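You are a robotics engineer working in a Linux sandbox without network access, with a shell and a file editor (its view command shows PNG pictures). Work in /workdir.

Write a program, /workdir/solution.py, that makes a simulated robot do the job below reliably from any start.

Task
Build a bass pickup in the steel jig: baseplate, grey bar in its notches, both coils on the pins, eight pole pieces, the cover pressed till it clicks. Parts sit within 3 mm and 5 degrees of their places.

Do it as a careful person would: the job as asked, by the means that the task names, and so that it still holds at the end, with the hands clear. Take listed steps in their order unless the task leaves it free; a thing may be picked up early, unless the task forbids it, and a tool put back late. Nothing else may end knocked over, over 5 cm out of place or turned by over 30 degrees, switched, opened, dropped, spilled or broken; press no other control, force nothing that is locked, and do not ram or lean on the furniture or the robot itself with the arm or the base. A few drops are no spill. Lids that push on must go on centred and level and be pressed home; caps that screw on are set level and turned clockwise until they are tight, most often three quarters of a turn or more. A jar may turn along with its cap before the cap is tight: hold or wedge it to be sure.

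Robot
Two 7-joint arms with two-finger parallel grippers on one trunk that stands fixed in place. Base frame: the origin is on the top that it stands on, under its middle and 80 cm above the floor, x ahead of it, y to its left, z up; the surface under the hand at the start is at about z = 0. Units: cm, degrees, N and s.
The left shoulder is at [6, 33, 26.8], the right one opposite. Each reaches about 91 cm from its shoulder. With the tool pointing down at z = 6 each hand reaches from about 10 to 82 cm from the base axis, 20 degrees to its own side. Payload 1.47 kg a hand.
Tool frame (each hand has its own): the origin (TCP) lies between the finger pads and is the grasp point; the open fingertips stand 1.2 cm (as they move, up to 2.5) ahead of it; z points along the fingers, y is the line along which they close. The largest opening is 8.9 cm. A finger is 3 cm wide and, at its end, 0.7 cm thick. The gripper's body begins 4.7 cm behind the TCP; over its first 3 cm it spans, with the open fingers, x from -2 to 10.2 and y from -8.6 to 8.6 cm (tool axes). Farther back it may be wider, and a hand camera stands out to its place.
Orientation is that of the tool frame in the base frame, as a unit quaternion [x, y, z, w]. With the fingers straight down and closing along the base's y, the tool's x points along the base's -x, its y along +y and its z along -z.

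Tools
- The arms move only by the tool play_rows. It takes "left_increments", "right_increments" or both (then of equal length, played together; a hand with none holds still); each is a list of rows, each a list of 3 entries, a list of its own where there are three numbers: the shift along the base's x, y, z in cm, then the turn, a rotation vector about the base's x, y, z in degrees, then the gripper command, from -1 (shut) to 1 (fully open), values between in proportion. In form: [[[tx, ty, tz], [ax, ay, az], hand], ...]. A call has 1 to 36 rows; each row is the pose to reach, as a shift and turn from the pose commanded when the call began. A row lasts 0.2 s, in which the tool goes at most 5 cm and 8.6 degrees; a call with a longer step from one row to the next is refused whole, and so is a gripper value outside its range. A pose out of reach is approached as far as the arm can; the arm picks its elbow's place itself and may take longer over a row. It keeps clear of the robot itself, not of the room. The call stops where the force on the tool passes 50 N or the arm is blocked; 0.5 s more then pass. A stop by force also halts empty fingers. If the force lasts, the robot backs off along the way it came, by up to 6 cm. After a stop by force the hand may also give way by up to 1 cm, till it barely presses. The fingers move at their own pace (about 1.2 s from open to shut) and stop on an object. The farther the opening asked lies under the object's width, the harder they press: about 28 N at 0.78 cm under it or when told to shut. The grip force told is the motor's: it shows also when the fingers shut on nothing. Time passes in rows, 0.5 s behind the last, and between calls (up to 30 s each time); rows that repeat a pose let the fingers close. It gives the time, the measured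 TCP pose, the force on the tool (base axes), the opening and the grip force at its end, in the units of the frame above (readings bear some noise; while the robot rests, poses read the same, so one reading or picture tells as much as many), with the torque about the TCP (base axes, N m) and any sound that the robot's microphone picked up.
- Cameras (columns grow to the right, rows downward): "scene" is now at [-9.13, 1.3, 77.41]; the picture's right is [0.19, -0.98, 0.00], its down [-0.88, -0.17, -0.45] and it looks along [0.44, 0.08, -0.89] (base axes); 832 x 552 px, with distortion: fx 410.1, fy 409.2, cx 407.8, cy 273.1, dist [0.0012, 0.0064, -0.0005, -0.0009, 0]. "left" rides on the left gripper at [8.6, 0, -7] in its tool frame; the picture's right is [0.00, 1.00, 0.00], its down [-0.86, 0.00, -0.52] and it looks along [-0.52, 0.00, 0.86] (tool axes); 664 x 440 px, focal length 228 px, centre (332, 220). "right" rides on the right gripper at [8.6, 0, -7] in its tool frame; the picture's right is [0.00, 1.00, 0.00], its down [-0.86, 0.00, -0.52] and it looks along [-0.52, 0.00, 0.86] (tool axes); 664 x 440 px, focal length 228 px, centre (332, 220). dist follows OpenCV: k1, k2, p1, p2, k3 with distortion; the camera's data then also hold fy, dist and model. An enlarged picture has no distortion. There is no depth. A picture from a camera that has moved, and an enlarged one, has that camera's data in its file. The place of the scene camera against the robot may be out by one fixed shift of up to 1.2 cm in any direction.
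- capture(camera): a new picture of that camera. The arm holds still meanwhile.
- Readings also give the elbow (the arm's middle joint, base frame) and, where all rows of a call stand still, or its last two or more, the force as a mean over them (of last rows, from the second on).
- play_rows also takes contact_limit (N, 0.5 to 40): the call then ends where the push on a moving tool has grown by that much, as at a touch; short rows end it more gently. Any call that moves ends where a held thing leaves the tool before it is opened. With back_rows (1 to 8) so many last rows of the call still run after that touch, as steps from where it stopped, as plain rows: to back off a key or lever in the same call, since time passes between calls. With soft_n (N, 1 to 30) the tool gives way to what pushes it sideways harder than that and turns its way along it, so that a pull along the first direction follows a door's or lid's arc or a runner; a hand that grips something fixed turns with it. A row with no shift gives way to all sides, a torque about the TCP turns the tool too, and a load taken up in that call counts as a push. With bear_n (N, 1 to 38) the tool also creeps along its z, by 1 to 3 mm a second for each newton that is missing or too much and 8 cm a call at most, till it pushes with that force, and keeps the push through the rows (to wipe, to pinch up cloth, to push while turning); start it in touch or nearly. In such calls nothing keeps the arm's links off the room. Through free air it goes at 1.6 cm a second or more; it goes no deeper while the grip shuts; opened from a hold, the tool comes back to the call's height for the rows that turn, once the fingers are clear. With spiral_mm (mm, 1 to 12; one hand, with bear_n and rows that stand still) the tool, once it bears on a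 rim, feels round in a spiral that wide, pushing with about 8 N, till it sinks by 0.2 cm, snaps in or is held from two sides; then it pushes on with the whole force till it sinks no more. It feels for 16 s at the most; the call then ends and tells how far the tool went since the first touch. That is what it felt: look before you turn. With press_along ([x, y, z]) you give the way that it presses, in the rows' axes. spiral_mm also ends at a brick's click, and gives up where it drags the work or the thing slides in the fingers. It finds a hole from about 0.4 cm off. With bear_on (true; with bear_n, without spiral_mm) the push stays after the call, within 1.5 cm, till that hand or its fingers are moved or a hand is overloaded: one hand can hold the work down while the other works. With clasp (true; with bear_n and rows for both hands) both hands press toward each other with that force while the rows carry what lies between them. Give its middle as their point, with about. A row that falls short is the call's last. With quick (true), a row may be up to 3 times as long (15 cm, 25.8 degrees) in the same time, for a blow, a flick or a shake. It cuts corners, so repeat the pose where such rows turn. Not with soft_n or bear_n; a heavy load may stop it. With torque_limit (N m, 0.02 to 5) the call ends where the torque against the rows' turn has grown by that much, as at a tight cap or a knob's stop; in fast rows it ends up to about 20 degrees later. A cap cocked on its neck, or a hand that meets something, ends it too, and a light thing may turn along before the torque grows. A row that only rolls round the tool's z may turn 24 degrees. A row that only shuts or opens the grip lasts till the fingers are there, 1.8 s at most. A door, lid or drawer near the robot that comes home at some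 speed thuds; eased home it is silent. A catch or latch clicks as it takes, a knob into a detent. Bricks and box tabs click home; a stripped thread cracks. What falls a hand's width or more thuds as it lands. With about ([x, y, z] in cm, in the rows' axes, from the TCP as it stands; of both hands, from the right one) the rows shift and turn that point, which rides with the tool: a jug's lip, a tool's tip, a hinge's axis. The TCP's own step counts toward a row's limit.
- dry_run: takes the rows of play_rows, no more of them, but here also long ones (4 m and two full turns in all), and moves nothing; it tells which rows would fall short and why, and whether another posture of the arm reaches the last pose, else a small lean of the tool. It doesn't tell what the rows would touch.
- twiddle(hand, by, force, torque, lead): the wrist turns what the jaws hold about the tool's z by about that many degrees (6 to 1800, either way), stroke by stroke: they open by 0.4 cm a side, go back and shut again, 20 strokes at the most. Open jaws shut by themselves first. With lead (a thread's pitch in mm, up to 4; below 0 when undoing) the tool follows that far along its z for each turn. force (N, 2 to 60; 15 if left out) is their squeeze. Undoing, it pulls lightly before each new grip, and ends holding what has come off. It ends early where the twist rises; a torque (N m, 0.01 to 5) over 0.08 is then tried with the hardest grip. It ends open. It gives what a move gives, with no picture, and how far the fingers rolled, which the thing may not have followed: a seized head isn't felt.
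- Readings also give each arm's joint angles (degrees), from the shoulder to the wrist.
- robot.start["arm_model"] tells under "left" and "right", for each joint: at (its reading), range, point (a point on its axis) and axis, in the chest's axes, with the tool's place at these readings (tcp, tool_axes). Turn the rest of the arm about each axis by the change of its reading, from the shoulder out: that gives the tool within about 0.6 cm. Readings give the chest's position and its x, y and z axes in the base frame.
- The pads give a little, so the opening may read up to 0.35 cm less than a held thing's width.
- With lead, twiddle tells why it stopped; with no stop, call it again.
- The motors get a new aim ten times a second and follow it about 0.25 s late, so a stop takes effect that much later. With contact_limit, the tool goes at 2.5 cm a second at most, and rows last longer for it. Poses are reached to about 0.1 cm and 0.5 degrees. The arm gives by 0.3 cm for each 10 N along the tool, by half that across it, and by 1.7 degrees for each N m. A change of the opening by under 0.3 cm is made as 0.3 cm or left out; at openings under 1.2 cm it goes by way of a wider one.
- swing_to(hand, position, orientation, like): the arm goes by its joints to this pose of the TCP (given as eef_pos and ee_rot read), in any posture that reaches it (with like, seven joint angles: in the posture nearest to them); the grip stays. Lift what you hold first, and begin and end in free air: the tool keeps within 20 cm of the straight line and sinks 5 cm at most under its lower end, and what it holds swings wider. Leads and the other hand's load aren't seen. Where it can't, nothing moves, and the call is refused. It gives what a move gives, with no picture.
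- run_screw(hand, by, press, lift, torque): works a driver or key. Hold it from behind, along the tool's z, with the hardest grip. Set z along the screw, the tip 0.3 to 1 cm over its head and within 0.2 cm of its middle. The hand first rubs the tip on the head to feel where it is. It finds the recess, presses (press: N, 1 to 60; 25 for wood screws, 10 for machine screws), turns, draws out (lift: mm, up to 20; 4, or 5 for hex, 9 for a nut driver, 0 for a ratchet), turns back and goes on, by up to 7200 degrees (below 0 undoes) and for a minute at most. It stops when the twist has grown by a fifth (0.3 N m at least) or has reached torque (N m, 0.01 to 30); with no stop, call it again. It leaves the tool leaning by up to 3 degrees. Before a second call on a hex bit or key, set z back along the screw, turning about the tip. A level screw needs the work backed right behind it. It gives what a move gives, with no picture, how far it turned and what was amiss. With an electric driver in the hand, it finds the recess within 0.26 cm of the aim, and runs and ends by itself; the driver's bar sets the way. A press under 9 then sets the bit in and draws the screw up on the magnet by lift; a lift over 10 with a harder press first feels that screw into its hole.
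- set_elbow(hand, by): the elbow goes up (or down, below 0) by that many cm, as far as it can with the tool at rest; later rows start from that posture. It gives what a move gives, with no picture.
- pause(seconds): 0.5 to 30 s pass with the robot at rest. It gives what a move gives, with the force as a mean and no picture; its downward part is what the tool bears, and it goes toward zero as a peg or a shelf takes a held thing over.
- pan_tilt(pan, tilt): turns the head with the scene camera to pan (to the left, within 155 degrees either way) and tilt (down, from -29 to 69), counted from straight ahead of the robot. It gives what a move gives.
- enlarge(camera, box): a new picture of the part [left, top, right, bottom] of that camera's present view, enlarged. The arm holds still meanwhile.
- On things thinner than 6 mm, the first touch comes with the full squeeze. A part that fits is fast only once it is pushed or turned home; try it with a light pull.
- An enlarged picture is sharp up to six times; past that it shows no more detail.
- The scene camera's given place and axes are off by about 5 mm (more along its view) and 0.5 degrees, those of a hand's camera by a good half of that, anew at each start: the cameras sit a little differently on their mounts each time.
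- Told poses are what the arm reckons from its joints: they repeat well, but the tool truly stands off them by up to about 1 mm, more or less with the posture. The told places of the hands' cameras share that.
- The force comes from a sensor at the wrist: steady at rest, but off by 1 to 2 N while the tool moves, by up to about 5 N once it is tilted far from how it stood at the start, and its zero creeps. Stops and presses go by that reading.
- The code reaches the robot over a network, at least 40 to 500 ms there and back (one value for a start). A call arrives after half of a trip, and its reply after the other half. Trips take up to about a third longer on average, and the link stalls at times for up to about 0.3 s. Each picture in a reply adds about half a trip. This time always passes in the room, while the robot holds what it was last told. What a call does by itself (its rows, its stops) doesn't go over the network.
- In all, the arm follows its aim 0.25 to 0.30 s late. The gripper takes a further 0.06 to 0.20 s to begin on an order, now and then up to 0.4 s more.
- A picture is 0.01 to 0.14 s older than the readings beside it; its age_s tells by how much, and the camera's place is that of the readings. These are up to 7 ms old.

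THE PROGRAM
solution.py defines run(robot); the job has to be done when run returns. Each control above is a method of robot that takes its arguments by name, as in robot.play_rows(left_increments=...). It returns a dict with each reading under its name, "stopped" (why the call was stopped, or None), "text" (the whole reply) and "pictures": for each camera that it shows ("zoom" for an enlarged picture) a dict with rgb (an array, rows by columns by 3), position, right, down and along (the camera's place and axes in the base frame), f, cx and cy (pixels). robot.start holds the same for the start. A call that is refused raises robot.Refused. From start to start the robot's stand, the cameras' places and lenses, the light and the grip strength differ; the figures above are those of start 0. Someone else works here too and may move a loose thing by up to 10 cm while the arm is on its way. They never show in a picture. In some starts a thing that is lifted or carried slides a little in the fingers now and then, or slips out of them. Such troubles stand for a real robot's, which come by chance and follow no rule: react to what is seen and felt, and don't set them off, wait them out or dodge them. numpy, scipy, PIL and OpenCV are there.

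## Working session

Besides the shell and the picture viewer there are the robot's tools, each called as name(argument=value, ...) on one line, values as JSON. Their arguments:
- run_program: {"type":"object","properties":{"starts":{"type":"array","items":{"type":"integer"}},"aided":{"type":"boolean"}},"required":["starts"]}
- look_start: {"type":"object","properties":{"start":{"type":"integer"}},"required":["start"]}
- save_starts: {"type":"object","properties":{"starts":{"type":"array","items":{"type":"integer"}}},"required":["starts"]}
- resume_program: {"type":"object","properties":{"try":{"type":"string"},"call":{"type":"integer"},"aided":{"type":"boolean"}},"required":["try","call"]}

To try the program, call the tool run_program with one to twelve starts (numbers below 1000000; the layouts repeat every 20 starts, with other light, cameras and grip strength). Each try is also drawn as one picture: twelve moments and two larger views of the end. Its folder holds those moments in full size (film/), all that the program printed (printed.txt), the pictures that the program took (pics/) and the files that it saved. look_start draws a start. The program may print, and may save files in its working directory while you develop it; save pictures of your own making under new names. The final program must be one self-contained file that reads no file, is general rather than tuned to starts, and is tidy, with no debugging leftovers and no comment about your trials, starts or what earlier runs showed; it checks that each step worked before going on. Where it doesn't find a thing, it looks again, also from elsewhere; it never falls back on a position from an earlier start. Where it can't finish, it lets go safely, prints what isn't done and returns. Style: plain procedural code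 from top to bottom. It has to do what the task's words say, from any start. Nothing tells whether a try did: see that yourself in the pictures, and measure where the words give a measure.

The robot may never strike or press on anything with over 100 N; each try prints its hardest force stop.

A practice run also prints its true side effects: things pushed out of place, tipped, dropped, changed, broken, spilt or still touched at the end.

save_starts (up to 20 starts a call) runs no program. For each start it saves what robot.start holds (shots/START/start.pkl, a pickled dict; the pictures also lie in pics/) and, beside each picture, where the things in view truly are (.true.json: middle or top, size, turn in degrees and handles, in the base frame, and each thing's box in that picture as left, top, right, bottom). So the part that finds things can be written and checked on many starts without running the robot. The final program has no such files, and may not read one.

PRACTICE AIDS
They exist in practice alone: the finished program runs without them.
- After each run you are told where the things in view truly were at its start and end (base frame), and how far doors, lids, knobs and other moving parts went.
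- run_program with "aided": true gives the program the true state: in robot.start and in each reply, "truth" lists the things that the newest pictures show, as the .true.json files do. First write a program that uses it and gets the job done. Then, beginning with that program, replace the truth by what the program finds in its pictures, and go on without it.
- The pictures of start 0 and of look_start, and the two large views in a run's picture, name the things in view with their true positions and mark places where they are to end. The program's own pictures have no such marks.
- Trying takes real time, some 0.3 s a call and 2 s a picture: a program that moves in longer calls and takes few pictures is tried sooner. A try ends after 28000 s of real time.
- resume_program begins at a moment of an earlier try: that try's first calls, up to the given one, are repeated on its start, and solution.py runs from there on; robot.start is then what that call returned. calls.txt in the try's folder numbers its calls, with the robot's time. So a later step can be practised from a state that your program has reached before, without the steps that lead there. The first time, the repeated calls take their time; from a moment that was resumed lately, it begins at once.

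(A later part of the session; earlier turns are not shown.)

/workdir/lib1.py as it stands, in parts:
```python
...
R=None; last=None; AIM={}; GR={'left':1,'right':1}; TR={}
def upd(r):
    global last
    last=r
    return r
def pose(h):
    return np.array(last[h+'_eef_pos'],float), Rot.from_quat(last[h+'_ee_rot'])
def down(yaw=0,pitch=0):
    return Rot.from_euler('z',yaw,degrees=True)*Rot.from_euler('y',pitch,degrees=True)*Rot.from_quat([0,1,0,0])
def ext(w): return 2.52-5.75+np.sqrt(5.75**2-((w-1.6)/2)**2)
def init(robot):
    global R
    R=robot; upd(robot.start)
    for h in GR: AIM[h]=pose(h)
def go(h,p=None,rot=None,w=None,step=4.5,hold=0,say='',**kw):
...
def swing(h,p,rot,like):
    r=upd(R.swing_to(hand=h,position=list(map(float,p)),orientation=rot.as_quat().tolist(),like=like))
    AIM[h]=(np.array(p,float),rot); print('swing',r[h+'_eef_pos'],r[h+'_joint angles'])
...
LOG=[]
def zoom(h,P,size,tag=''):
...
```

```bash
cd /workdir; cat >> lib1.py <<'EOF'
def things(r):
    T=r.get('truth') or []
    return T['things'] if isinstance(T,dict) else T
def where(name,near,h='left'):
    r=R.capture(camera=h)
    c=[t for t in things(r) if t['name']==name]
    if not c: return None
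    t=min(c,key=lambda t:np.linalg.norm(np.array(t['centre'][:2])-near[:2]))
    print('      truth',name,t['centre'],t['yaw'],t['tilt'])
    return t
EOF
cat lib1.py > solution.py; cat >> solution.py <<'EOF'
def run(robot):
    init(robot)
    T=things(robot.start)
    dy=[t for t in T if t['name']=='brass baseplate'][0]['centre'][1]-31.5
    h='left'; J=np.array([28.2,8.5+dy])
    swing(h,(33,27+dy,18),down(90),[30,-10,-10,140,0,50,-70])
    P=np.array([34.7,31.5+dy])
    for k in range(4):
        go(h,(*P,9),down(90),w=6.6)
        t=where('brass baseplate',P); P=np.array(t['centre'][:2]); D=down(t['yaw']%180)
        go(h,(*P,9),D)
        go(h,(*P,4.1)); r=go(h,(*P,3),step=.12,contact_limit=2.5,say='touch')
        if k==0: print('truth in rows reply', len(things(r)))
        z=pose(h)[0][2]-ext(6.6)+ext(5.6)+.03
        go(h,(*P,z)); go(h,w=4.6,hold=2,say='grip')
        r=go(h,(*P,z+3),step=.5,say='lift')
        if not r['stopped']:
            where('brass baseplate',P)
            r=go(h,(*(P+[0,-3]),z+3),step=.5); r=go(h,(*P,z+3),step=.5)
            where('brass baseplate',P)
            go(h,(*P,z+.5),step=1);go(h,(*P,z-.5),step=.1,contact_limit=3)
        go(h,w=6.6,hold=2)
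    P=np.array([31.7,21+dy])
    for k in range(4):
        go(h,(*P,9),down(180),w=4)
        t=where('copper coil',P); P=np.array(t['centre'][:2]); D=down((t['yaw']-90)%180+90)
        go(h,(*P,9),D)
        z=2.9+2.5-.5
        go(h,(*P,z),step=1); go(h,w=1.4,hold=2,say='grip')
        r=go(h,(*P,z+3),step=2,say='lift')
        if not r['stopped']:
            where('copper coil',P)
            r=go(h,(*(P+[-3,0]),z+3),down(120)); r=go(h,(*P,z+3),D)
            where('copper coil',P)
            go(h,(*P,z+.5),step=1);go(h,(*P,z-.5),step=.1,contact_limit=3)
        go(h,w=4,hold=2)
    go(h,(*P,11))
    P=(33,-5+dy)
    for w,yaw in ((7.2,0),(6.6,0),(6.6,180)):
        go(h,(*P,11),down(90));go(h,(*P,11),down(yaw),w=w); go(h,(*P,6.5))
        go(h,(*P,4.2),step=.15,contact_limit=3,say='cover')
        go(h,(*P,11))
EOF
```

```text
(no output)
```

run_program(starts=[0,1,2,3], aided=true)

```text
start 0: the program crashed; ended at 151 s after 112 calls; force stops 0; side effects: none; picture: runs/008_start0/film.png
truly, at the start (base frame, cm): brass baseplate middle [34.7, 31.5, 2.5], turned -90.0 degrees; grey bar middle [20.8, 31.5, 2.6], turned -90.0 degrees; copper coil middle [26.7, 31.5, 2.2], turned -90.0 degrees; copper coil middle [31.7, 21.0, 2.2], turned 0.0 degrees; pole piece middle [20.7, -4.0, 2.7], turned -90.0 degrees; pole piece middle [20.7, -8.2, 2.7], turned -90.0 degrees; pole piece middle [20.7, -12.4, 2.7], turned -90.0 degrees; pole piece middle [20.7, -16.6, 2.7], turned -90.0 degrees; pole piece middle [24.9, -4.0, 2.7], turned -90.0 degrees; pole piece middle [24.9, -8.2, 2.7], turned -90.0 degrees; pole piece middle [24.9, -12.4, 2.7], turned -90.0 degrees; pole piece middle [24.9, -16.6, 2.7], turned -90.0 degrees; black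 pickup cover middle [33.0, -5.0, 2.7], turned 0.0 degrees; black neck bolt middle [45.0, 34.0, 4.0], turned -98.0 degrees; mahogany trial block middle [45.0, 34.0, 1.8], turned -98.0 degrees; pencil middle [47.5, 17.0, 0.8], turned -82.0 degrees
truly, at the end (base frame, cm): brass baseplate middle [34.6, 30.8, 2.5], turned -85.0 degrees; grey bar middle [20.8, 31.5, 2.6], turned -90.0 degrees; copper coil middle [26.7, 31.5, 2.2], turned -90.0 degrees; copper coil middle [31.7, 21.0, 2.2], turned 0.0 degrees; pole piece middle [20.7, -4.0, 2.7], turned -90.0 degrees; pole piece middle [20.7, -8.2, 2.7], turned -90.0 degrees; pole piece middle [20.7, -12.4, 2.7], turned -90.0 degrees; pole piece middle [20.7, -16.6, 2.7], turned -90.0 degrees; pole piece middle [24.9, -4.0, 2.7], turned -90.0 degrees; pole piece middle [24.9, -8.2, 2.7], turned -90.0 degrees; pole piece middle [24.9, -12.4, 2.7], turned -90.0 degrees; pole piece middle [24.9, -16.6, 2.7], turned -90.0 degrees; black pickup cover middle [33.0, -5.0, 2.7], turned 0.0 degrees; pickup assembly board middle [28.2, 8.5, 2.3], turned -90.0 degrees; steel threaded insert middle [42.5, -5.0, 1.0], turned -70.0 degrees; steel pickup jig middle [28.2, 8.5, 2.7], turned -90.0 degrees
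 21.0, 2.2] 0.0 0
130  left [31.7 21.   9. ] -> [31.7  21.04  9.01]  F [0.1, 0.2, -0.4] w 3.97 0.1 [ 11 -23  15 164  10  39  18] []
132  left [31.7 21.   4.9] -> [31.72 21.01  4.93]  F [-0.2, 0.0, -0.2] w 3.97 0.0 [ 10 -14  17 166   9  28  18] []
133 grip left [31.7 21.   4.9] -> [31.73 21.02  4.91]  F [-0.3, -0.2, -0.1] w 2.4 27.9 [ 10 -14  17 166   9  28  18] []
134 lift left [31.7 21.   7.9] -> [31.66 21.01  7.88]  F [-0.3, -0.1, -0.9] w 2.4 28.1 [ 11 -21  16 165  10  36  18] []
      truth copper coil [31.7, 21.0, 5.3] 0.0 0
137  left [28.7 21.   7.9] -> [28.7  21.04  7.87]  F [0.0, 0.4, -1.1] w 2.4 27.8 [ 24 -27   5 170   4  37 -35] []
139  left [31.7 21.   7.9] -> [31.75 21.04  7.9 ]  F [0.0, 0.0, -0.9] w 2.4 28.1 [ 11 -21  16 165  10  36  17] []
      truth copper coil [31.8, 21.0, 5.3] 0.0 0
141  left [31.7 21.   5.4] -> [31.71 21.01  5.43]  F [0.3, -0.1, -1.0] w 2.4 28.2 [ 11 -15  16 166   9  29  18] []
143  left [31.7 21.   4.4] -> [31.73 21.01  4.92] stopped in row 7 (left hand): the force on the tool changed by as much F [-0.4, 0.0, 0.2] w 2.4 27.5 [ 11 -14  16 166   9  27  18] []
145  left [31.7  21.    4.92] -> [31.72 21.02  4.91]  F [-0.3, -0.2, -0.4] w 3.97 0.0 [ 10 -14  16 166   9  28  19] []
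146  left [31.7 21.  11. ] -> [31.72 21.03 10.94]  F [0.3, -0.1, -0.2] w 3.97 0.1 [ 12 -27  15 163  10  43  18] []
   SHORT
149  left [33. -5. 11.] -> [32.9  -2.03 11.05]  F [0.2, -0.1, -0.1] w 3.97 0.1 [ 28   5  25 132  -3  43 -25] []
   SHORT
150  left [33. -5. 11.] -> [32.89 -2.11 11.  ]  F [0.1, 0.3, -0.6] w 7.17 0.1 [ 28   5  25 132  -3  43 -29] []
   SHORT
151  left [33.  -5.   6.5] -> [32.89 -2.11 11.  ]  F [0.0, 0.3, -0.6] w 7.17 0.0 [ 28   5  25 132  -3  43 -29] []
Traceback (most recent call last):
  File "solution.py", line 109, in run
    go(h,(*P,4.2),step=.15,contact_limit=3,say='cover')
    ~~^^^^^^^^^^^^^^^^^^^^^^^^^^^^^^^^^^^^^^^^^^^^^^^^^
  File "solution.py", line 26, in go
    r=upd(R.play_rows(**{h+'_increments':rows},**kw))
          ~~~~~~~~~~~^^^^^^^^^^^^^^^^^^^^^^^^^^^^^^^
Refused: the rows must be a list of 1 to 36 entries

start 1: the program ran to its end; ended at 188 s after 129 calls; force stops 0; side effects: none; picture: runs/008_start1/film.png
truly, at the start (base frame, cm): brass baseplate middle [34.7, 26.5, 2.5], turned -90.0 degrees; grey bar middle [20.8, 26.5, 2.6], turned -90.0 degrees; copper coil middle [26.7, 26.5, 2.2], turned -90.0 degrees; copper coil middle [31.7, 16.0, 2.2], turned 0.0 degrees; pole piece middle [20.7, -9.0, 2.7], turned -90.0 degrees; pole piece middle [20.7, -13.2, 2.7], turned -90.0 degrees; pole piece middle [20.7, -17.4, 2.7], turned -90.0 degrees; pole piece middle [20.7, -21.6, 2.7], turned -90.0 degrees; pole piece middle [24.9, -9.0, 2.7], turned -90.0 degrees; pole piece middle [24.9, -13.2, 2.7], turned -90.0 degrees; pole piece middle [24.9, -17.4, 2.7], turned -90.0 degrees; pole piece middle [24.9, -21.6, 2.7], turned -90.0 degrees; black pickup cover middle [33.0, -10.0, 2.7],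 turned 0.0 degrees; steel threaded insert middle [42.5, -10.0, 1.0], turned -70.0 degrees; long hex key middle [42.6, -23.6, 1.4], turned -12.0 degrees; black neck bolt middle [45.0, 29.0, 4.0], turned -98.0 degrees
truly, at the end (base frame, cm): brass baseplate middle [34.4, 25.6, 2.5], turned -86.0 degrees; grey bar middle [20.8, 26.5, 2.6], turned -90.0 degrees; copper coil middle [26.7, 26.5, 2.2], turned -90.0 degrees; copper coil middle [31.9, 16.0, 2.2], turned 0.0 degrees; pole piece middle [20.7, -9.0, 2.7], turned -90.0 degrees; pole piece middle [20.7, -13.2, 2.7], turned -90.0 degrees; pole piece middle [20.7, -17.4, 2.7], turned -90.0 degrees; pole piece middle [20.7, -21.6, 2.7], turned -90.0 degrees; pole piece middle [24.9, -9.0, 2.7], turned -90.0 degrees; pole piece middle [24.9, -13.2, 2.7], turned -90.0 degrees; pole piece middle [24.9, -17.4, 2.7], turned -90.0 degrees; pole piece middle [24.9, -21.6, 2.7], turned -90.0 degrees; black pickup cover middle [33.0, -10.0, 2.7], turned 0.0 degrees; steel threaded insert middle [42.5, -10.0, 1.0], turned -70.0 degrees; pickup assembly board middle [28.2, 3.5, 2.3], turned -90.0 degrees; steel pickup jig middle [28.2, 3.5, 2.7], turned -90.0 degrees
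35  26] []
      truth copper coil [31.9, 16.0, 5.2] 0.0 0
148  left [31.9 16.   5.4] -> [31.89 16.01  5.42]  F [0.0, -0.2, -0.5] w 2.4 28.2 [ 15 -10  20 161   8  28  28] []
150  left [31.9 16.   4.4] -> [31.9  15.99  4.93] stopped in row 6 (left hand): the force on the tool changed by as much F [-0.3, -0.1, -0.2] w 2.4 27.6 [ 14  -9  20 161   7  27  28] []
152  left [31.9  16.    4.93] -> [31.9  15.99  4.93]  F [-0.4, -0.1, -0.1] w 3.97 0.0 [ 14  -9  20 161   7  27  28] []
153  left [31.9 16.  11. ] -> [31.86 16.01 11.06]  F [0.0, -0.4, -0.2] w 3.97 0.0 [ 16 -21  18 158  10  42  26] []
156  left [ 33. -10.  11.] -> [ 33.07 -10.    11.  ]  F [-0.2, -0.4, 0.1] w 3.97 0.0 [ 30  18  29 117 -12  47 -24] []
159  left [ 33. -10.  11.] -> [32.99 -9.99 10.94]  F [-0.6, 0.2, 0.3] w 7.16 0.0 [  17   21   44  118  -20   48 -108] []
160  left [ 33.  -10.    6.5] -> [32.92 -9.96  6.53]  F [-0.8, -0.2, 0.1] w 7.16 0.2 [  19   26   40  119  -25   43 -105] []
163 cover left [ 33.  -10.    4.2] -> [ 33.02 -10.06   5.26] stopped in row 11 (left hand): the force on the tool changed by as muc F [-0.2, 0.0, 0.5] w 7.16 0.1 [  20   28   39  119  -26   42 -104] []
164  left [ 33. -10.  11.] -> [ 33.   -10.03  11.01]  F [-0.4, -0.5, -0.4] w 7.16 0.0 [  16   21   44  117  -20   49 -108] []
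167  left [ 33. -10.  11.] -> [ 33.04 -10.    10.97]  F [-0.4, -0.2, 0.0] w 7.16 0.1 [ 30  18  30 117 -12  47 -24] []
170  left [ 33. -10.  11.] -> [32.96 -9.96 10.97]  F [-0.8, -0.3, 0.1] w 6.56 0.2 [  16   21   44  118  -20   48 -108] []
171  left [ 33.  -10.    6.5] -> [32.97 -9.97  6.45]  F [-0.6, -0.4, -0.6] w 6.56 0.0 [  19   27   40  119  -25   43 -104] []
175 cover left [ 33.  -10.    4.2] -> [ 33.   -10.01   4.21]  F [-0.3, -0.6, -0.4] w 6.56 0.1 [  21   29   38  119  -28   41 -102] []
176  left [ 33. -10.  11.] -> [32.98 -9.95 10.93]  F [-0.5, -0.4, -0.1] w 6.56 0.0 [  16   22   44  117  -20   49 -108] []
179  left [ 33. -10.  11.] -> [33.05 -9.98 10.96]  F [-0.3, -0.3, -0.2] w 6.56 0.0 [ 29  18  30 118 -12  47 -24] []
182  left [ 33. -10.  11.] -> [33.02 -9.98 10.95]  F [-0.3, 0.0, -0.1] w 6.56 0.0 [ 41  16  17 118  -6  47  62] []
183  left [ 33.  -10.    6.5] -> [ 32.94 -10.01   6.51]  F [-0.8, -0.1, 0.0] w 6.56 0.1 [ 42  21  16 119  -9  41  64] []
187 cover left [ 33.  -10.    4.2] -> [33.05 -9.99  4.17]  F [-0.4, -0.3, 0.3] w 6.56 0.1 [ 43  24  16 120 -10  37  65] []
188  left [ 33. -10.  11.] -> [32.96 -9.99 11.03]  F [-0.1, -0.4, -0.2] w 6.56 0.1 [ 41  16  18 118  -6  47  62] []

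start 2: the program ran to its end; ended at 231 s after 129 calls; force stops 0; side effects: none; picture: runs/008_start2/film.png
truly, at the start (base frame, cm): brass baseplate middle [34.7, 36.5, 2.5], turned -90.0 degrees; copper coil middle [26.7, 36.5, 2.2], turned -90.0 degrees; copper coil middle [31.7, 26.0, 2.2], turned 0.0 degrees; pole piece middle [20.7, 1.0, 2.7], turned -90.0 degrees; pole piece middle [20.7, -3.2, 2.7], turned -90.0 degrees; pole piece middle [20.7, -7.4, 2.7], turned -90.0 degrees; pole piece middle [20.7, -11.6, 2.7], turned -90.0 degrees; pole piece middle [24.9, 1.0, 2.7], turned -90.0 degrees; pole piece middle [24.9, -3.2, 2.7], turned -90.0 degrees; pole piece middle [24.9, -7.4, 2.7], turned -90.0 degrees; pole piece middle [24.9, -11.6, 2.7], turned -90.0 degrees; black pickup cover middle [33.0, 0.0, 2.7], turned 0.0 degrees; black neck bolt middle [45.0, 39.0, 4.0], turned -98.0 degrees; mahogany trial block middle [45.0, 39.0, 1.8], turned -98.0 degrees; steel threaded insert middle [42.5, 0.0, 1.0], turned -70.0 degrees; brass threaded insert middle [45.5, 8.5, 1.0], turned -70.0 degrees
truly, at the end (base frame, cm): brass baseplate middle [34.7, 35.7, 2.5], turned -85.0 degrees; grey bar middle [20.8, 36.5, 2.6], turned -90.0 degrees; copper coil middle [26.7, 36.5, 2.2], turned -90.0 degrees; copper coil middle [31.8, 25.8, 2.2], turned 0.0 degrees; pole piece middle [20.7, 1.0, 2.7], turned -90.0 degrees; pole piece middle [20.7, -3.2, 2.7], turned -90.0 degrees; pole piece middle [20.7, -7.4, 2.7], turned -90.0 degrees; pole piece middle [20.7, -11.6, 2.7], turned -90.0 degrees; pole piece middle [24.9, 1.0, 2.7], turned -90.0 degrees; pole piece middle [24.9, -3.2, 2.7], turned -90.0 degrees; pole piece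 middle [24.9, -7.4, 2.7], turned -90.0 degrees; pole piece middle [24.9, -11.6, 2.7], turned -90.0 degrees; black pickup cover middle [33.0, -0.1, 2.7], turned 0.0 degrees; steel threaded insert middle [42.5, 0.0, 1.0], turned -70.0 degrees; pickup assembly board middle [28.2, 13.5, 2.3], turned -90.0 degrees; steel pickup jig middle [28.2, 13.5, 2.7], turned -90.0 degrees
3 [  5 -19  13 169   9  29   9] []
197  left [31.8 25.8  4.4] -> [31.81 25.78  4.92] stopped in row 7 (left hand): the force on the tool changed by as much F [-0.3, -0.2, 0.0] w 2.4 28.3 [  5 -17  13 169   8  28   9] []
200  left [31.8  25.8   4.92] -> [31.81 25.78  4.91]  F [-0.5, -0.7, -0.3] w 3.97 0.0 [  5 -17  13 169   8  28  10] []
201  left [31.8 25.8 11. ] -> [31.84 25.81 11.05]  F [-0.4, -0.7, 0.4] w 3.97 0.0 [  6 -31  11 166   8  45   9] []
   SHORT
204  left [33.  0. 11.] -> [32.83  3.02 10.97]  F [-0.5, -0.6, -0.5] w 3.97 0.1 [ 27  -2  21 141   1  42 -32] []
   SHORT
206  left [33.  0. 11.] -> [32.88  3.   10.98]  F [-0.4, -0.3, -0.3] w 7.16 0.1 [ 27  -2  21 141   1  41 -35] []
207  left [33.   0.   6.5] -> [32.94 -0.04  6.53]  F [-0.4, -0.7, -0.1] w 7.16 0.0 [ 29   9  22 137  -6  35 -27] []
210 cover left [33.   0.   4.2] -> [33.01 -0.    5.56] stopped in row 9 (left hand): the force on the tool changed by as much F [-0.6, -0.2, 0.2] w 7.21 0.7 [ 29  10  21 138  -7  33 -26] []
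   SHORT
212  left [33.  0. 11.] -> [32.95 -0.    9.79]  F [-0.4, -0.4, -0.2] w 7.16 0.0 [ 28   4  23 136  -2  40 -30] []
   SHORT
213  left [33.  0. 11.] -> [ 3.297e+01 -1.000e-02  9.760e+00]  F [-0.4, -0.7, -0.1] w 7.16 0.1 [ 28   4  23 136  -2  40 -30] []
   SHORT
217  left [33.  0. 11.] -> [33.02 -0.04 10.16]  F [-0.5, -0.9, -0.9] w 6.56 0.1 [-30  72  97 130 -72  84 -17] []
218  left [33.   0.   6.5] -> [32.97  0.04  6.52]  F [0.0, -0.3, -0.3] w 6.56 0.0 [-30  74  92 131 -77  81 -16] []
221 cover left [33.   0.   4.2] -> [32.96  0.07  5.74] stopped in row 8 (left hand): the force on the tool changed by as much F [-0.5, -0.9, -0.2] w 6.56 0.1 [-30  74  90 131 -78  80 -16] []
   SHORT
222  left [33.  0. 11.] -> [33.01  0.05 10.17]  F [-0.2, -0.6, -0.1] w 6.56 0.0 [-31  72  96 130 -72  83 -17] []
   SHORT
223  left [33.  0. 11.] -> [32.89  0.05 10.26]  F [-0.5, -0.4, -0.5] w 6.56 0.1 [-30  74  97 130 -73  85 -13] []
   SHORT
225  left [33.  0. 11.] -> [ 3.293e+01 -1.000e-02  1.029e+01]  F [-0.4, -0.5, -0.3] w 6.56 0.0 [-24 102 108 129 -88 112   6] []
227  left [33.   0.   6.5] -> [33.02  0.08  6.48]  F [-0.2, -0.5, -0.4] w 6.56 0.0 [-27  97 100 130 -89 102   5] []
229 cover left [33.   0.   4.2] -> [33.03  0.04  5.72] stopped in row 8 (left hand): the force on the tool changed by as much F [-1.2, -0.4, 0.3] w 6.56 0.3 [-28  97  98 130 -90 101   4] []
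   SHORT
231  left [33.  0. 11.] -> [33.06  0.04 10.1 ]  F [-0.8, -0.6, -0.5] w 6.56 0.0 [-26  95 104 129 -85 104   5] []

start 3: the program crashed; ended at 177 s after 118 calls; force stops 0; side effects: none; picture: runs/008_start3/film.png
truly, at the start (base frame, cm): brass baseplate middle [34.7, 21.5, 2.5], turned -90.0 degrees; grey bar middle [20.8, 21.5, 2.6], turned -90.0 degrees; copper coil middle [26.7, 21.5, 2.2], turned -90.0 degrees; copper coil middle [31.7, 11.0, 2.2], turned 0.0 degrees; pole piece middle [20.7, -14.0, 2.7], turned -90.0 degrees; pole piece middle [20.7, -18.2, 2.7], turned -90.0 degrees; pole piece middle [20.7, -22.4, 2.7], turned -90.0 degrees; pole piece middle [20.7, -26.6, 2.7], turned -90.0 degrees; pole piece middle [24.9, -14.0, 2.7], turned -90.0 degrees; pole piece middle [24.9, -18.2, 2.7], turned -90.0 degrees; pole piece middle [24.9, -22.4, 2.7], turned -90.0 degrees; pole piece middle [24.9, -26.6, 2.7], turned -90.0 degrees; black pickup cover middle [33.0, -15.0, 2.7], turned 0.0 degrees; steel pickup jig middle [28.2, -1.5, 2.7], turned -90.0 degrees; pencil middle [47.5, 7.0, 0.8], turned -82.0 degrees; cardboard sheet middle [33.8, -2.0, 0.2], turned -89.0 degrees
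truly, at the end (base frame, cm): brass baseplate middle [34.9, 20.6, 2.5], turned -87.0 degrees; grey bar middle [20.8, 21.5, 2.6], turned -90.0 degrees; copper coil middle [26.7, 21.5, 2.2], turned -90.0 degrees; copper coil middle [31.8, 10.6, 2.2], turned 0.0 degrees; pole piece middle [20.7, -14.0, 2.7], turned -90.0 degrees; pole piece middle [20.7, -18.2, 2.7], turned -90.0 degrees; pole piece middle [20.7, -22.4, 2.7], turned -90.0 degrees; pole piece middle [20.7, -26.6, 2.7], turned -90.0 degrees; pole piece middle [24.9, -14.0, 2.7], turned -90.0 degrees; pole piece middle [24.9, -18.2, 2.7], turned -90.0 degrees; pole piece middle [24.9, -22.4, 2.7], turned -90.0 degrees; pole piece middle [24.9, -26.6, 2.7], turned -90.0 degrees; black pickup cover middle [33.0, -15.0, 2.7], turned 0.0 degrees; steel pickup jig middle [28.2, -1.5, 2.7], turned -90.0 degrees; pickup assembly board middle [28.2, -1.5, 2.3], turned -90.0 degrees; cardboard sheet middle [33.8, -2.0, 0.2], turned -89.0 degrees
.2] 0.0 0
154  left [31.7 10.7  9. ] -> [31.67 10.72  8.97]  F [-0.1, 0.2, -0.1] w 3.97 0.0 [ 22 -11  20 154   6  37  36] []
156  left [31.7 10.7  4.9] -> [31.64 10.71  4.92]  F [-0.3, -0.1, 0.0] w 3.97 0.1 [ 21  -3  20 155   2  28  39] []
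158 grip left [31.7 10.7  4.9] -> [31.63 10.71  4.94]  F [-0.4, 0.0, 0.1] w 2.39 27.6 [ 21  -3  20 155   3  28  39] []
159 lift left [31.7 10.7  7.9] -> [31.65 10.69  7.91]  F [-0.2, -0.1, -0.6] w 2.39 27.9 [ 22  -9  20 154   6  34  37] []
      truth copper coil [31.8, 10.6, 5.2] 0.0 0
162  left [28.7 10.7  7.9] -> [28.66 10.69  7.96]  F [0.1, 0.1, -0.4] w 2.39 27.6 [ 31 -14  14 159   6  34 -19] []
164  left [31.7 10.7  7.9] -> [31.7  10.72  7.88]  F [-0.3, 0.1, -0.5] w 2.39 27.8 [ 21  -9  20 154   6  34  37] []
      truth copper coil [31.8, 10.6, 5.2] 0.0 0
166  left [31.7 10.7  5.4] -> [31.66 10.65  5.46]  F [-0.1, 0.1, -0.5] w 2.39 27.6 [ 20  -4  21 155   3  29  39] []
168  left [31.7 10.7  4.4] -> [31.68 10.7   4.93] stopped in row 7 (left hand): the force on the tool changed by as much F [0.2, 0.1, 0.4] w 2.39 27.9 [ 20  -3  21 155   2  28  39] []
170  left [31.7  10.7   4.93] -> [31.68 10.7   4.92]  F [0.0, 0.0, 0.0] w 3.97 0.0 [ 20  -3  21 155   2  28  39] []
172  left [31.7 10.7 11. ] -> [31.63 10.73 11.06]  F [0.2, 0.1, 0.0] w 3.97 0.2 [ 22 -15  20 153   8  41  35] []
   SHORT
174  left [ 33. -15.  11.] -> [32.45 -5.37 10.9 ]  F [-0.3, -0.2, -0.3] w 3.97 0.0 [ 29  10  27 127  -6  44   4] []
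   SHORT
176  left [ 33. -15.  11.] -> [32.48 -5.37 10.94]  F [0.0, 0.2, 0.0] w 7.16 0.0 [ 29  10  27 127  -6  44   3] []
   SHORT
177  left [ 33.  -15.    6.5] -> [32.48 -5.37 10.94]  F [0.1, 0.2, 0.0] w 7.16 0.1 [ 29  10  27 127  -6  44   3] []
Traceback (most recent call last):
  File "solution.py", line 109, in run
    go(h,(*P,4.2),step=.15,contact_limit=3,say='cover')
    ~~^^^^^^^^^^^^^^^^^^^^^^^^^^^^^^^^^^^^^^^^^^^^^^^^^
  File "solution.py", line 26, in go
    r=upd(R.play_rows(**{h+'_increments':rows},**kw))
          ~~~~~~~~~~~^^^^^^^^^^^^^^^^^^^^^^^^^^^^^^^
Refused: the rows must be a list of 1 to 36 entries
```

```bash
cd /workdir; for d in $(ls -d runs/* | tail -4); do echo $d; grep -E "truth|held|cover|SHORT|lift" $d/printed.txt | cut -c1-190; done
```

```text
runs/008_start0
      truth brass baseplate [34.7, 31.5, 2.5] -90.0 0
truth in rows reply 16
13 lift left [34.7  31.5   6.79] -> [34.64 31.52  6.78]  F [0.1, 0.0, -1.1] w 5.6 26.0 [ 12 -18 -11 165  -6  32 -83] []
      truth brass baseplate [34.7, 31.5, 5.5] -90.0 0
      truth brass baseplate [34.7, 31.5, 5.5] -90.0 0
      truth brass baseplate [34.7, 31.5, 2.5] -90.0 0
33 lift left [34.7  31.5   6.78] -> [34.72 31.51  6.82] stopped in row 7 (left hand): the held thing left the tool; the comman F [0.1, 0.0, -0.4] w 4.64 0.0 [ 13 -17 -11 165  -6  32 -83] []
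      truth brass baseplate [34.7, 31.5, 2.5] -90.0 0
45 lift left [34.7 31.5  6.8] -> [34.73 31.53  6.81]  F [-0.1, 0.1, -0.9] w 5.6 25.1 [ 13 -17 -11 165  -6  32 -83] []
      truth brass baseplate [34.7, 31.5, 5.5] -90.0 0
      truth brass baseplate [34.8, 31.6, 5.4] -90.0 0
      truth brass baseplate [34.8, 31.6, 2.5] -90.0 0
65 lift left [34.8  31.6   6.81] -> [34.83 31.6   6.8 ]  F [-0.4, 0.0, -1.1] w 5.6 25.3 [ 13 -17 -11 165  -6  32 -83] []
      truth brass baseplate [34.8, 31.5, 5.5] -90.0 0
      truth brass baseplate [34.8, 31.6, 5.5] -90.0 0
      truth copper coil [31.7, 21.0, 2.2] 0.0 0
83 lift left [31.7 21.   7.9] -> [31.71 21.02  7.86]  F [0.1, 0.0, -0.6] w 2.4 26.1 [ 11 -21  16 165  10  36  18] []
      truth copper coil [31.7, 21.0, 5.2] 0.0 0
      truth copper coil [31.7, 21.0, 5.3] 0.0 0
      truth copper coil [31.6, 21.0, 2.2] 0.0 0
100 lift left [31.6 21.   7.9] -> [31.61 21.    7.88]  F [-0.4, 0.0, -0.8] w 2.4 28.0 [ 11 -21  16 165  10  36  18] []
      truth copper coil [31.6, 21.0, 5.2] 0.0 0
      truth copper coil [31.6, 21.0, 5.2] 0.0 0
      truth copper coil [31.7, 21.0, 2.2] 0.0 0
118 lift left [31.7 21.   7.9] -> [31.67 20.99  7.9 ]  F [0.0, -0.2, -1.0] w 2.4 28.0 [ 11 -21  16 165  10  36  18] []
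      truth copper coil [31.7, 21.0, 5.2] 0.0 0
      truth copper coil [31.7, 21.0, 5.2] 0.0 0
      truth copper coil [31.7, 21.0, 2.2] 0.0 0
134 lift left [31.7 21.   7.9] -> [31.66 21.01  7.88]  F [-0.3, -0.1, -0.9] w 2.4 28.1 [ 11 -21  16 165  10  36  18] []
      truth copper coil [31.7, 21.0, 5.3] 0.0 0
      truth copper coil [31.8, 21.0, 5.3] 0.0 0
   SHORT
   SHORT
   SHORT
    go(h,(*P,4.2),step=.15,contact_limit=3,say='cover')
runs/008_start1
      truth brass baseplate [34.7, 26.5, 2.5] -90.0 0
truth in rows reply 16
13 lift left [34.7  26.5   6.84] -> [34.68 26.52  6.83]  F [0.0, -0.5, -0.7] w 5.59 25.7 [ 19 -16  -7 164  -4  32 -75] []
      truth brass baseplate [34.6, 26.5, 5.5] -90.0 0
      truth brass baseplate [34.6, 26.5, 5.5] -90.0 0
      truth brass baseplate [34.7, 26.5, 2.5] -90.0 0
32 lift left [34.7  26.5   6.83] -> [34.73 26.54  6.86]  F [-0.5, -0.1, -0.6] w 5.59 25.3 [ 19 -16  -7 164  -4  32 -75] []
      truth brass baseplate [34.7, 26.5, 5.5] -90.0 0
      truth brass baseplate [34.7, 26.5, 5.5] -90.0 0
      truth brass baseplate [34.7, 26.5, 2.5] -90.0 0
52 lift left [34.7  26.5   6.83] -> [34.67 26.53  6.8 ]  F [-0.4, 0.0, -1.0] w 5.59 25.0 [ 19 -16  -7 164  -4  32 -75] []
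      truth brass baseplate [34.6, 26.5, 5.5] -90.0 0
      truth brass baseplate [34.7, 26.5, 5.5] -90.0 0
      truth brass baseplate [34.6, 26.5, 2.5] -90.0 0
71 lift left [34.6  26.5   6.84] -> [34.64 26.53  6.87]  F [-0.1, -0.6, -0.6] w 5.59 25.5 [ 19 -16  -7 164  -4  32 -75] []
      truth brass baseplate [34.6, 26.5, 5.5] -90.0 0
      truth brass baseplate [34.5, 26.5, 5.5] -90.0 0
      truth copper coil [31.7, 16.0, 2.2] 0.0 0
90 lift left [31.7 16.   7.9] -> [31.7  15.95  7.93]  F [-0.5, -0.5, -0.8] w 2.4 26.6 [ 16 -16  19 160   8  35  27] []
      truth copper coil [31.7, 15.9, 5.2] 0.0 0
      truth copper coil [31.8, 16.0, 5.2] 0.0 1
      truth copper coil [31.7, 16.0, 2.2] 0.0 0
107 lift left [31.7 16.   7.9] -> [31.63 16.04  7.88]  F [-0.2, -0.3, -0.7] w 2.4 28.2 [ 16 -16  19 161   9  35  27] []
      truth copper coil [31.7, 16.0, 5.3] 0.0 0
      truth copper coil [31.8, 16.0, 5.2] 0.0 0
      truth copper coil [31.8, 16.0, 2.2] 0.0 0
124 lift left [31.8 16.   7.9] -> [31.83 16.01  7.88]  F [-0.1, -0.3, -0.6] w 2.4 27.9 [ 16 -16  19 160   9  35  27] []
      truth copper coil [31.9, 16.0, 5.2] 0.0 0
      truth copper coil [31.8, 16.0, 5.2] 0.0 0
      truth copper coil [31.9, 16.0, 2.2] 0.0 0
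141 lift left [31.9 16.   7.9] -> [31.87 16.01  7.92]  F [-0.2, 0.1, -0.7] w 2.4 28.1 [ 16 -16  19 160   9  35  27] []
      truth copper coil [31.9, 16.0, 5.2] 0.0 0
      truth copper coil [31.9, 16.0, 5.2] 0.0 0
163 cover left [ 33.  -10.    4.2] -> [ 33.02 -10.06   5.26] stopped in row 11 (left hand): the force on the tool changed by as muc F [-0.2, 0.0, 0.5] w 7.16 0.1 [  20   28   39  119  -26   
175 cover left [ 33.  -10.    4.2] -> [ 33.   -10.01   4.21]  F [-0.3, -0.6, -0.4] w 6.56 0.1 [  21   29   38  119  -28   41 -102] []
187 cover left [ 33.  -10.    4.2] -> [33.05 -9.99  4.17]  F [-0.4, -0.3, 0.3] w 6.56 0.1 [ 43  24  16 120 -10  37  65] []
runs/008_start2
      truth brass baseplate [34.7, 36.5, 2.5] -90.0 0
truth in rows reply 16
19 lift left [34.7  36.5   6.78] -> [34.75 36.5   6.81]  F [-0.7, 0.0, -0.4] w 5.59 26.0 [  4 -17 -12 165  -7  32 -92] []
      truth brass baseplate [34.8, 36.5, 5.5] -90.0 0
      truth brass baseplate [34.7, 36.5, 5.4] -90.0 0
      truth brass baseplate [34.7, 36.5, 2.5] -90.0 0
45 lift left [34.7  36.5   6.79] -> [34.69 36.51  6.77]  F [0.1, 0.1, -0.4] w 5.59 24.9 [  4 -17 -13 165  -7  32 -92] []
      truth brass baseplate [34.7, 36.5, 5.5] -90.0 0
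      truth brass baseplate [34.7, 36.5, 5.5] -90.0 0
      truth brass baseplate [34.7, 36.5, 2.5] -90.0 0
70 lift left [34.7  36.5   6.78] -> [34.7  36.55  6.77]  F [0.2, -0.4, -0.5] w 5.59 25.2 [  5 -17 -13 165  -8  32 -92] []
      truth brass baseplate [34.7, 36.5, 5.5] -90.0 0
      truth brass baseplate [34.8, 36.5, 5.4] -90.0 0
      truth brass baseplate [34.8, 36.5, 2.5] -90.0 0
96 lift left [34.8  36.5   6.77] -> [34.82 36.53  6.8 ]  F [-0.3, -0.2, -0.8] w 5.59 25.2 [  5 -17 -14 164  -8  32 -92] []
      truth brass baseplate [34.8, 36.5, 5.5] -90.0 0
      truth brass baseplate [34.8, 36.5, 5.5] -90.0 0
      truth copper coil [31.7, 26.0, 2.2] 0.0 0
120 lift left [31.7 26.   7.9] -> [31.67 25.94  7.94]  F [-0.2, 0.0, -0.4] w 2.4 26.4 [  4 -25  14 168  10  37   8] []
      truth copper coil [31.7, 25.9, 5.3] 0.0 0
      truth copper coil [31.7, 26.0, 5.3] 0.0 0
      truth copper coil [31.7, 25.9, 2.2] 0.0 0
142 lift left [31.7 25.9  7.9] -> [31.68 25.91  7.97]  F [-0.4, -0.2, 0.5] w 2.4 28.1 [  4 -25  13 168  10  37   9] []
      truth copper coil [31.7, 25.9, 5.3] 0.0 0
      truth copper coil [31.8, 25.9, 5.2] 0.0 0
      truth copper coil [31.8, 25.9, 2.2] 0.0 0
164 lift left [31.8 25.9  7.9] -> [31.81 25.86  7.9 ]  F [-0.4, -0.4, -0.9] w 2.4 27.7 [  4 -25  13 168   9  37   9] []
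      truth copper coil [31.8, 25.9, 5.2] 0.0 0
      truth copper coil [31.8, 25.9, 5.2] 0.0 0
      truth copper coil [31.8, 25.8, 2.2] 0.0 0
186 lift left [31.8 25.8  7.9] -> [31.77 25.8   7.89]  F [-0.7, -0.3, -0.6] w 2.4 27.8 [  5 -25  12 168   9  36   9] []
      truth copper coil [31.8, 25.8, 5.2] 0.0 0
      truth copper coil [31.8, 25.8, 5.2] 0.0 0
   SHORT
   SHORT
210 cover left [33.   0.   4.2] -> [33.01 -0.    5.56] stopped in row 9 (left hand): the force on the tool changed by as much F [-0.6, -0.2, 0.2] w 7.21 0.7 [ 29  10  21 138  -7  33 -26] []
   SHORT
   SHORT
   SHORT
221 cover left [33.   0.   4.2] -> [32.96  0.07  5.74] stopped in row 8 (left hand): the force on the tool changed by as much F [-0.5, -0.9, -0.2] w 6.56 0.1 [-30  74  90 131 -78  80 -16] []
   SHORT
   SHORT
   SHORT
229 cover left [33.   0.   4.2] -> [33.03  0.04  5.72] stopped in row 8 (left hand): the force on the tool changed by as much F [-1.2, -0.4, 0.3] w 6.56 0.3 [-28  97  98 130 -90 101   4] []
   SHORT
runs/008_start3
      truth brass baseplate [34.7, 21.5, 2.5] -90.0 0
truth in rows reply 16
15 lift left [34.7  21.5   6.77] -> [34.68 21.52  6.76]  F [-0.2, -0.1, -0.6] w 5.61 25.8 [ 27 -13  -6 161  -3  32 -66] []
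      truth brass baseplate [34.8, 21.5, 5.5] -90.0 0
      truth brass baseplate [34.8, 21.5, 5.5] -90.0 0
      truth brass baseplate [34.8, 21.4, 2.5] -90.0 0
36 lift left [34.8  21.4   6.74] -> [34.83 21.41  6.77]  F [-0.2, -0.1, -0.7] w 5.61 25.2 [ 27 -12  -6 161  -2  32 -66] []
      truth brass baseplate [34.9, 21.4, 5.5] -90.0 0
      truth brass baseplate [34.9, 21.4, 5.5] -90.0 0
      truth brass baseplate [34.9, 21.4, 2.5] -90.0 0
58 lift left [34.9  21.4   6.74] -> [34.92 21.42  6.76]  F [0.1, 0.1, -0.7] w 5.61 25.2 [ 27 -12  -5 160  -2  32 -67] []
      truth brass baseplate [35.0, 21.4, 5.5] -90.0 0
      truth brass baseplate [35.0, 21.4, 5.5] -90.0 0
      truth brass baseplate [35.0, 21.4, 2.5] -90.0 0
80 lift left [35.   21.4   6.74] -> [35.02 21.41  6.75]  F [0.0, 0.0, -0.6] w 5.61 25.7 [ 26 -12  -5 160  -2  32 -67] []
      truth brass baseplate [35.1, 21.4, 5.5] -90.0 0
      truth brass baseplate [35.1, 21.4, 5.5] -90.0 0
      truth copper coil [31.7, 11.0, 2.2] 0.0 0
101 lift left [31.7 11.   7.9] -> [31.71 11.    7.94]  F [-0.3, 0.0, -0.7] w 2.39 26.5 [ 25 -10  16 155   5  34  37] []
      truth copper coil [31.7, 10.9, 5.3] 0.0 0
      truth copper coil [31.7, 10.9, 5.2] 0.0 0
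      truth copper coil [31.7, 10.9, 2.2] 0.0 0
120 lift left [31.7 10.9  7.9] -> [31.68 10.87  7.95]  F [-0.2, -0.2, -0.6] w 2.39 27.9 [ 24 -10  18 155   5  34  37] []
      truth copper coil [31.7, 10.8, 5.3] 0.0 0
      truth copper coil [31.7, 10.8, 5.3] 0.0 0
      truth copper coil [31.7, 10.8, 2.2] 0.0 0
139 lift left [31.7 10.8  7.9] -> [31.71 10.84  7.95]  F [-0.2, -0.1, -0.6] w 2.39 27.9 [ 22 -10  19 155   6  34  37] []
      truth copper coil [31.7, 10.7, 5.3] 0.0 0
      truth copper coil [31.7, 10.7, 5.3] 0.0 0
      truth copper coil [31.7, 10.7, 2.2] 0.0 0
159 lift left [31.7 10.7  7.9] -> [31.65 10.69  7.91]  F [-0.2, -0.1, -0.6] w 2.39 27.9 [ 22  -9  20 154   6  34  37] []
      truth copper coil [31.8, 10.6, 5.2] 0.0 0
      truth copper coil [31.8, 10.6, 5.2] 0.0 0
   SHORT
   SHORT
   SHORT
    go(h,(*P,4.2),step=.15,contact_limit=3,say='cover')
```

```bash
cd /workdir; cat lib1.py > solution.py; cat >> solution.py <<'EOF'
NORMAL=[30,-10,-10,140,0,50,-70]; FLIP=[87,-26,-72,135,150,-56,-56]
h='left'
def near(name,P,r=None):
    c=[t for t in things(r or last) if t['name']==name]
    return min(c,key=lambda t:np.linalg.norm(np.array(t['centre'])[:len(P)]-P)) if c else None
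class Lost(Exception): pass
def carry(name,p,rot=None,**kw):
    r=go(h,p,rot,**kw)
    m,q=pose(h); t=near(name,m-[0,0,2.5])
    if t: print('        in hand',np.round(np.array(t['centre'])-m,2),t['yaw'],t['tilt'])
    if r['stopped'] and 'left the tool' in r['stopped']:
        upd(R.pause(seconds=3)); rr=R.capture(camera='scene')
        print('EVENT lost',name,[(t['centre'],t['yaw'],t['tilt']) for t in things(rr) if t['name']==name])
        raise Lost()
    return r
def pick(name,P,wopen,w,depth,top,size,tag,pics=True,yawlo=45,touch=False):
    P=np.array(P,float)
    t=near(name,P); yaw=90
    for k in range(3):
        if t and name!='pole piece' and np.linalg.norm(t['centre'][:2]-P)<1: yaw=(t['yaw']-yawlo)%180+yawlo
        go(h,(*P,max(pose(h)[0][2],9.5)),down(yaw),w=wopen); go(h,(*P,9.5))
        zoom(h,(*P,top-.5),size,tag+'_pre'); 
        t=near(name,P,LOG[-1])
        if t is None or np.linalg.norm(t['centre'][:2]-P)>.4:
            rr=R.capture(camera=h); t=near(name,P,rr)
            print('EVENT moved',name,P,[(t['centre'],t['yaw'],t['tilt']) for t in things(rr) if t['name']==name]); 
            if name=='pole piece' or t is None: raise Lost()
            P=np.array(t['centre'][:2]); continue
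        y2=(t['yaw']-yawlo)%180+yawlo
        if name=='pole piece' or abs(y2-yaw)<.5: break
    P=np.array(t['centre'][:2]); top=t['foot_top_z'][1] if not touch else top
    if touch:
        go(h,(*P,4.1)); go(h,(*P,3),step=.12,contact_limit=2.5,say='touch')
        z=pose(h)[0][2]-ext(wopen)+ext(w)+.02; go(h,(*P,z))
    else:
        z=top-depth+ext(w); go(h,(*P,z),step=1)
    go(h,w=max(0,w-1),hold=2,say='grip')
    if abs(last[h+'_gripper_width']-w)>.3: print('EVENT missed',name,near(name,P)); raise Lost()
    if pics: zoom(h,(*P,top-.5),size,tag+'_grip')
    return P,z-t['foot_top_z'][0]
def run(robot):
    init(robot)
    try: job(robot)
    except Lost: pass
def job(robot):
    T=things(robot.start)
    dy=[t for t in T if t['name']=='brass baseplate'][0]['centre'][1]-31.5
    J=np.array([28.2,8.5+dy]); D=down(90)
    go('right',(26,-24,38)); go('right',(20,-45,38),down(-45)) if 0 else None
    swing('right',(-2,-64,30),down(-100),[-105,-20,0,125,0,70,-140])
    swing(h,(*J,18),D,NORMAL)
    for yaw in (0,90,180,270,180):
        go(h,(*J,11),down(yaw)); zoom(h,(*J,3.3),(9.4,15,1.5),'calib')
    go(h,(*J,11),D)
    n='brass baseplate'
    P,o=pick(n,(34.7,31.5+dy),6.6,5.6,0,3,(6.6,11.2,1.8),'plate',touch=True)
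    carry(n,(*P,o+4.4),step=1); carry(n,(*J,o+4.4),D,step=2); zoom(h,(*J,4),(9.4,15,2),'plate_over')
    carry(n,(*J,o+3.3),step=.1,contact_limit=3,say='set')
    go(h,w=6.6,hold=2,say='open'); go(h,(*J,11)); zoom(h,(*J,4),(9.4,15,2),'plate_in')
    n='grey bar'
    go(h,(33,27+dy,18)); swing(h,(33,27+dy,18),down(-90),FLIP); upd(R.capture(camera=h))
    P,o=pick(n,(20.8,31.5+dy),3,1.2,.5,2.9,(4,9.5,1),'bar',yawlo=-135)
    S=(34.5,31.5+dy)
    carry(n,(*P,o+3.4),step=1); carry(n,(*S,o+3.4),step=2); carry(n,(*S,o+1.2),step=.12,contact_limit=3)
    go(h,w=3,hold=2); go(h,(*S,18)); swing(h,(*S,18),D,NORMAL); upd(R.capture(camera=h))
    P,o=pick(n,S,3,1.2,.5,2.2,(4,9.5,1),'bar')
    carry(n,(*P,o+5.7),step=1); carry(n,(*J,o+5.7),D,step=2); carry(n,(*J,o+4.6),step=1); zoom(h,(*J,4.2),(6.6,11.2,1.8),'bar_over')
    carry(n,(*J,o+3.2),step=.1,contact_limit=3,say='set')
    go(h,w=2,hold=2,say='open'); go(h,(*J,11)); zoom(h,(*J,4),(6.6,11.2,1.8),'bar_in')
    n='copper coil'
    for P,dx,dep in (((31.7,21+dy),1.25,.8),((26.7,31.5+dy),-1.25,.5)):
        upd(R.capture(camera=h))
        P,o=pick(n,P,4,2.4,dep,2.9,(10.5,4,1.4) if dx>0 else (4,10.5,1.4),'coil')
        Q=J+[dx,0]
        carry(n,(*P,o+6.1),step=1); carry(n,(*Q,o+6.1),D,step=2); carry(n,(*Q,o+5.5),step=1); zoom(h,(*J,5.5),(6.6,11.2,3),'coil_over')
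        carry(n,(*Q,o+3.8),step=.1,contact_limit=5,say='set')
        go(h,w=3.2,hold=2,say='open'); go(h,(*Q,12)); zoom(h,(*J,5),(6.6,11.2,2.6),'coil_in')
    k=0; n='pole piece'
    for px,hx in ((24.9,1.25),(20.7,-1.25)):
        for py,hy in zip((-4,-8.2,-12.4,-16.6),(2.85,.95,-.95,-2.85)):
            Q=J+[hx,hy]; k+=1
            P,o=pick(n,(px,py+dy),2.2,.95,.9,3.8,(3,3,2),'pole',pics=k in (1,5,8))
            carry(n,(*P,o+6.3),step=1); carry(n,(*Q,o+6.3),step=2); zoom(h,(*Q,6.5),(4,4,4),'pole_over')
            carry(n,(*Q,o+4.),step=.1,contact_limit=4,say='set')
            go(h,w=2,hold=2,say='open'); go(h,(*Q,11))
            if k in (1,4,8): zoom(h,(*J,5),(6.6,11.2,2.6),'pole_in')
    n='black pickup cover'; upd(R.capture(camera=h))
    P,o=pick(n,(33,-5+dy),6.5,5.6,1.2,3.8,(11,6.6,2.4),'cover')
    carry(n,(*P,o+6.4),step=1); carry(n,(*J,o+6.4),D,step=2); zoom(h,(*J,6),(7,12,5),'cover_over')
    r=carry(n,(*J,o+3.3),step=.1,contact_limit=5,say='set'); zoom(h,(*J,5),(7,12,3),'cover_set')
    r=carry(n,(*J,o+2.8),step=.1,contact_limit=30,say='press'); print(r['text'][-400:])
    go(h,w=7,hold=2,say='open'); go(h,(*J,12)); zoom(h,(*J,5),(7,12,3),'cover_in')
EOF
```

```text
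(no output)
```

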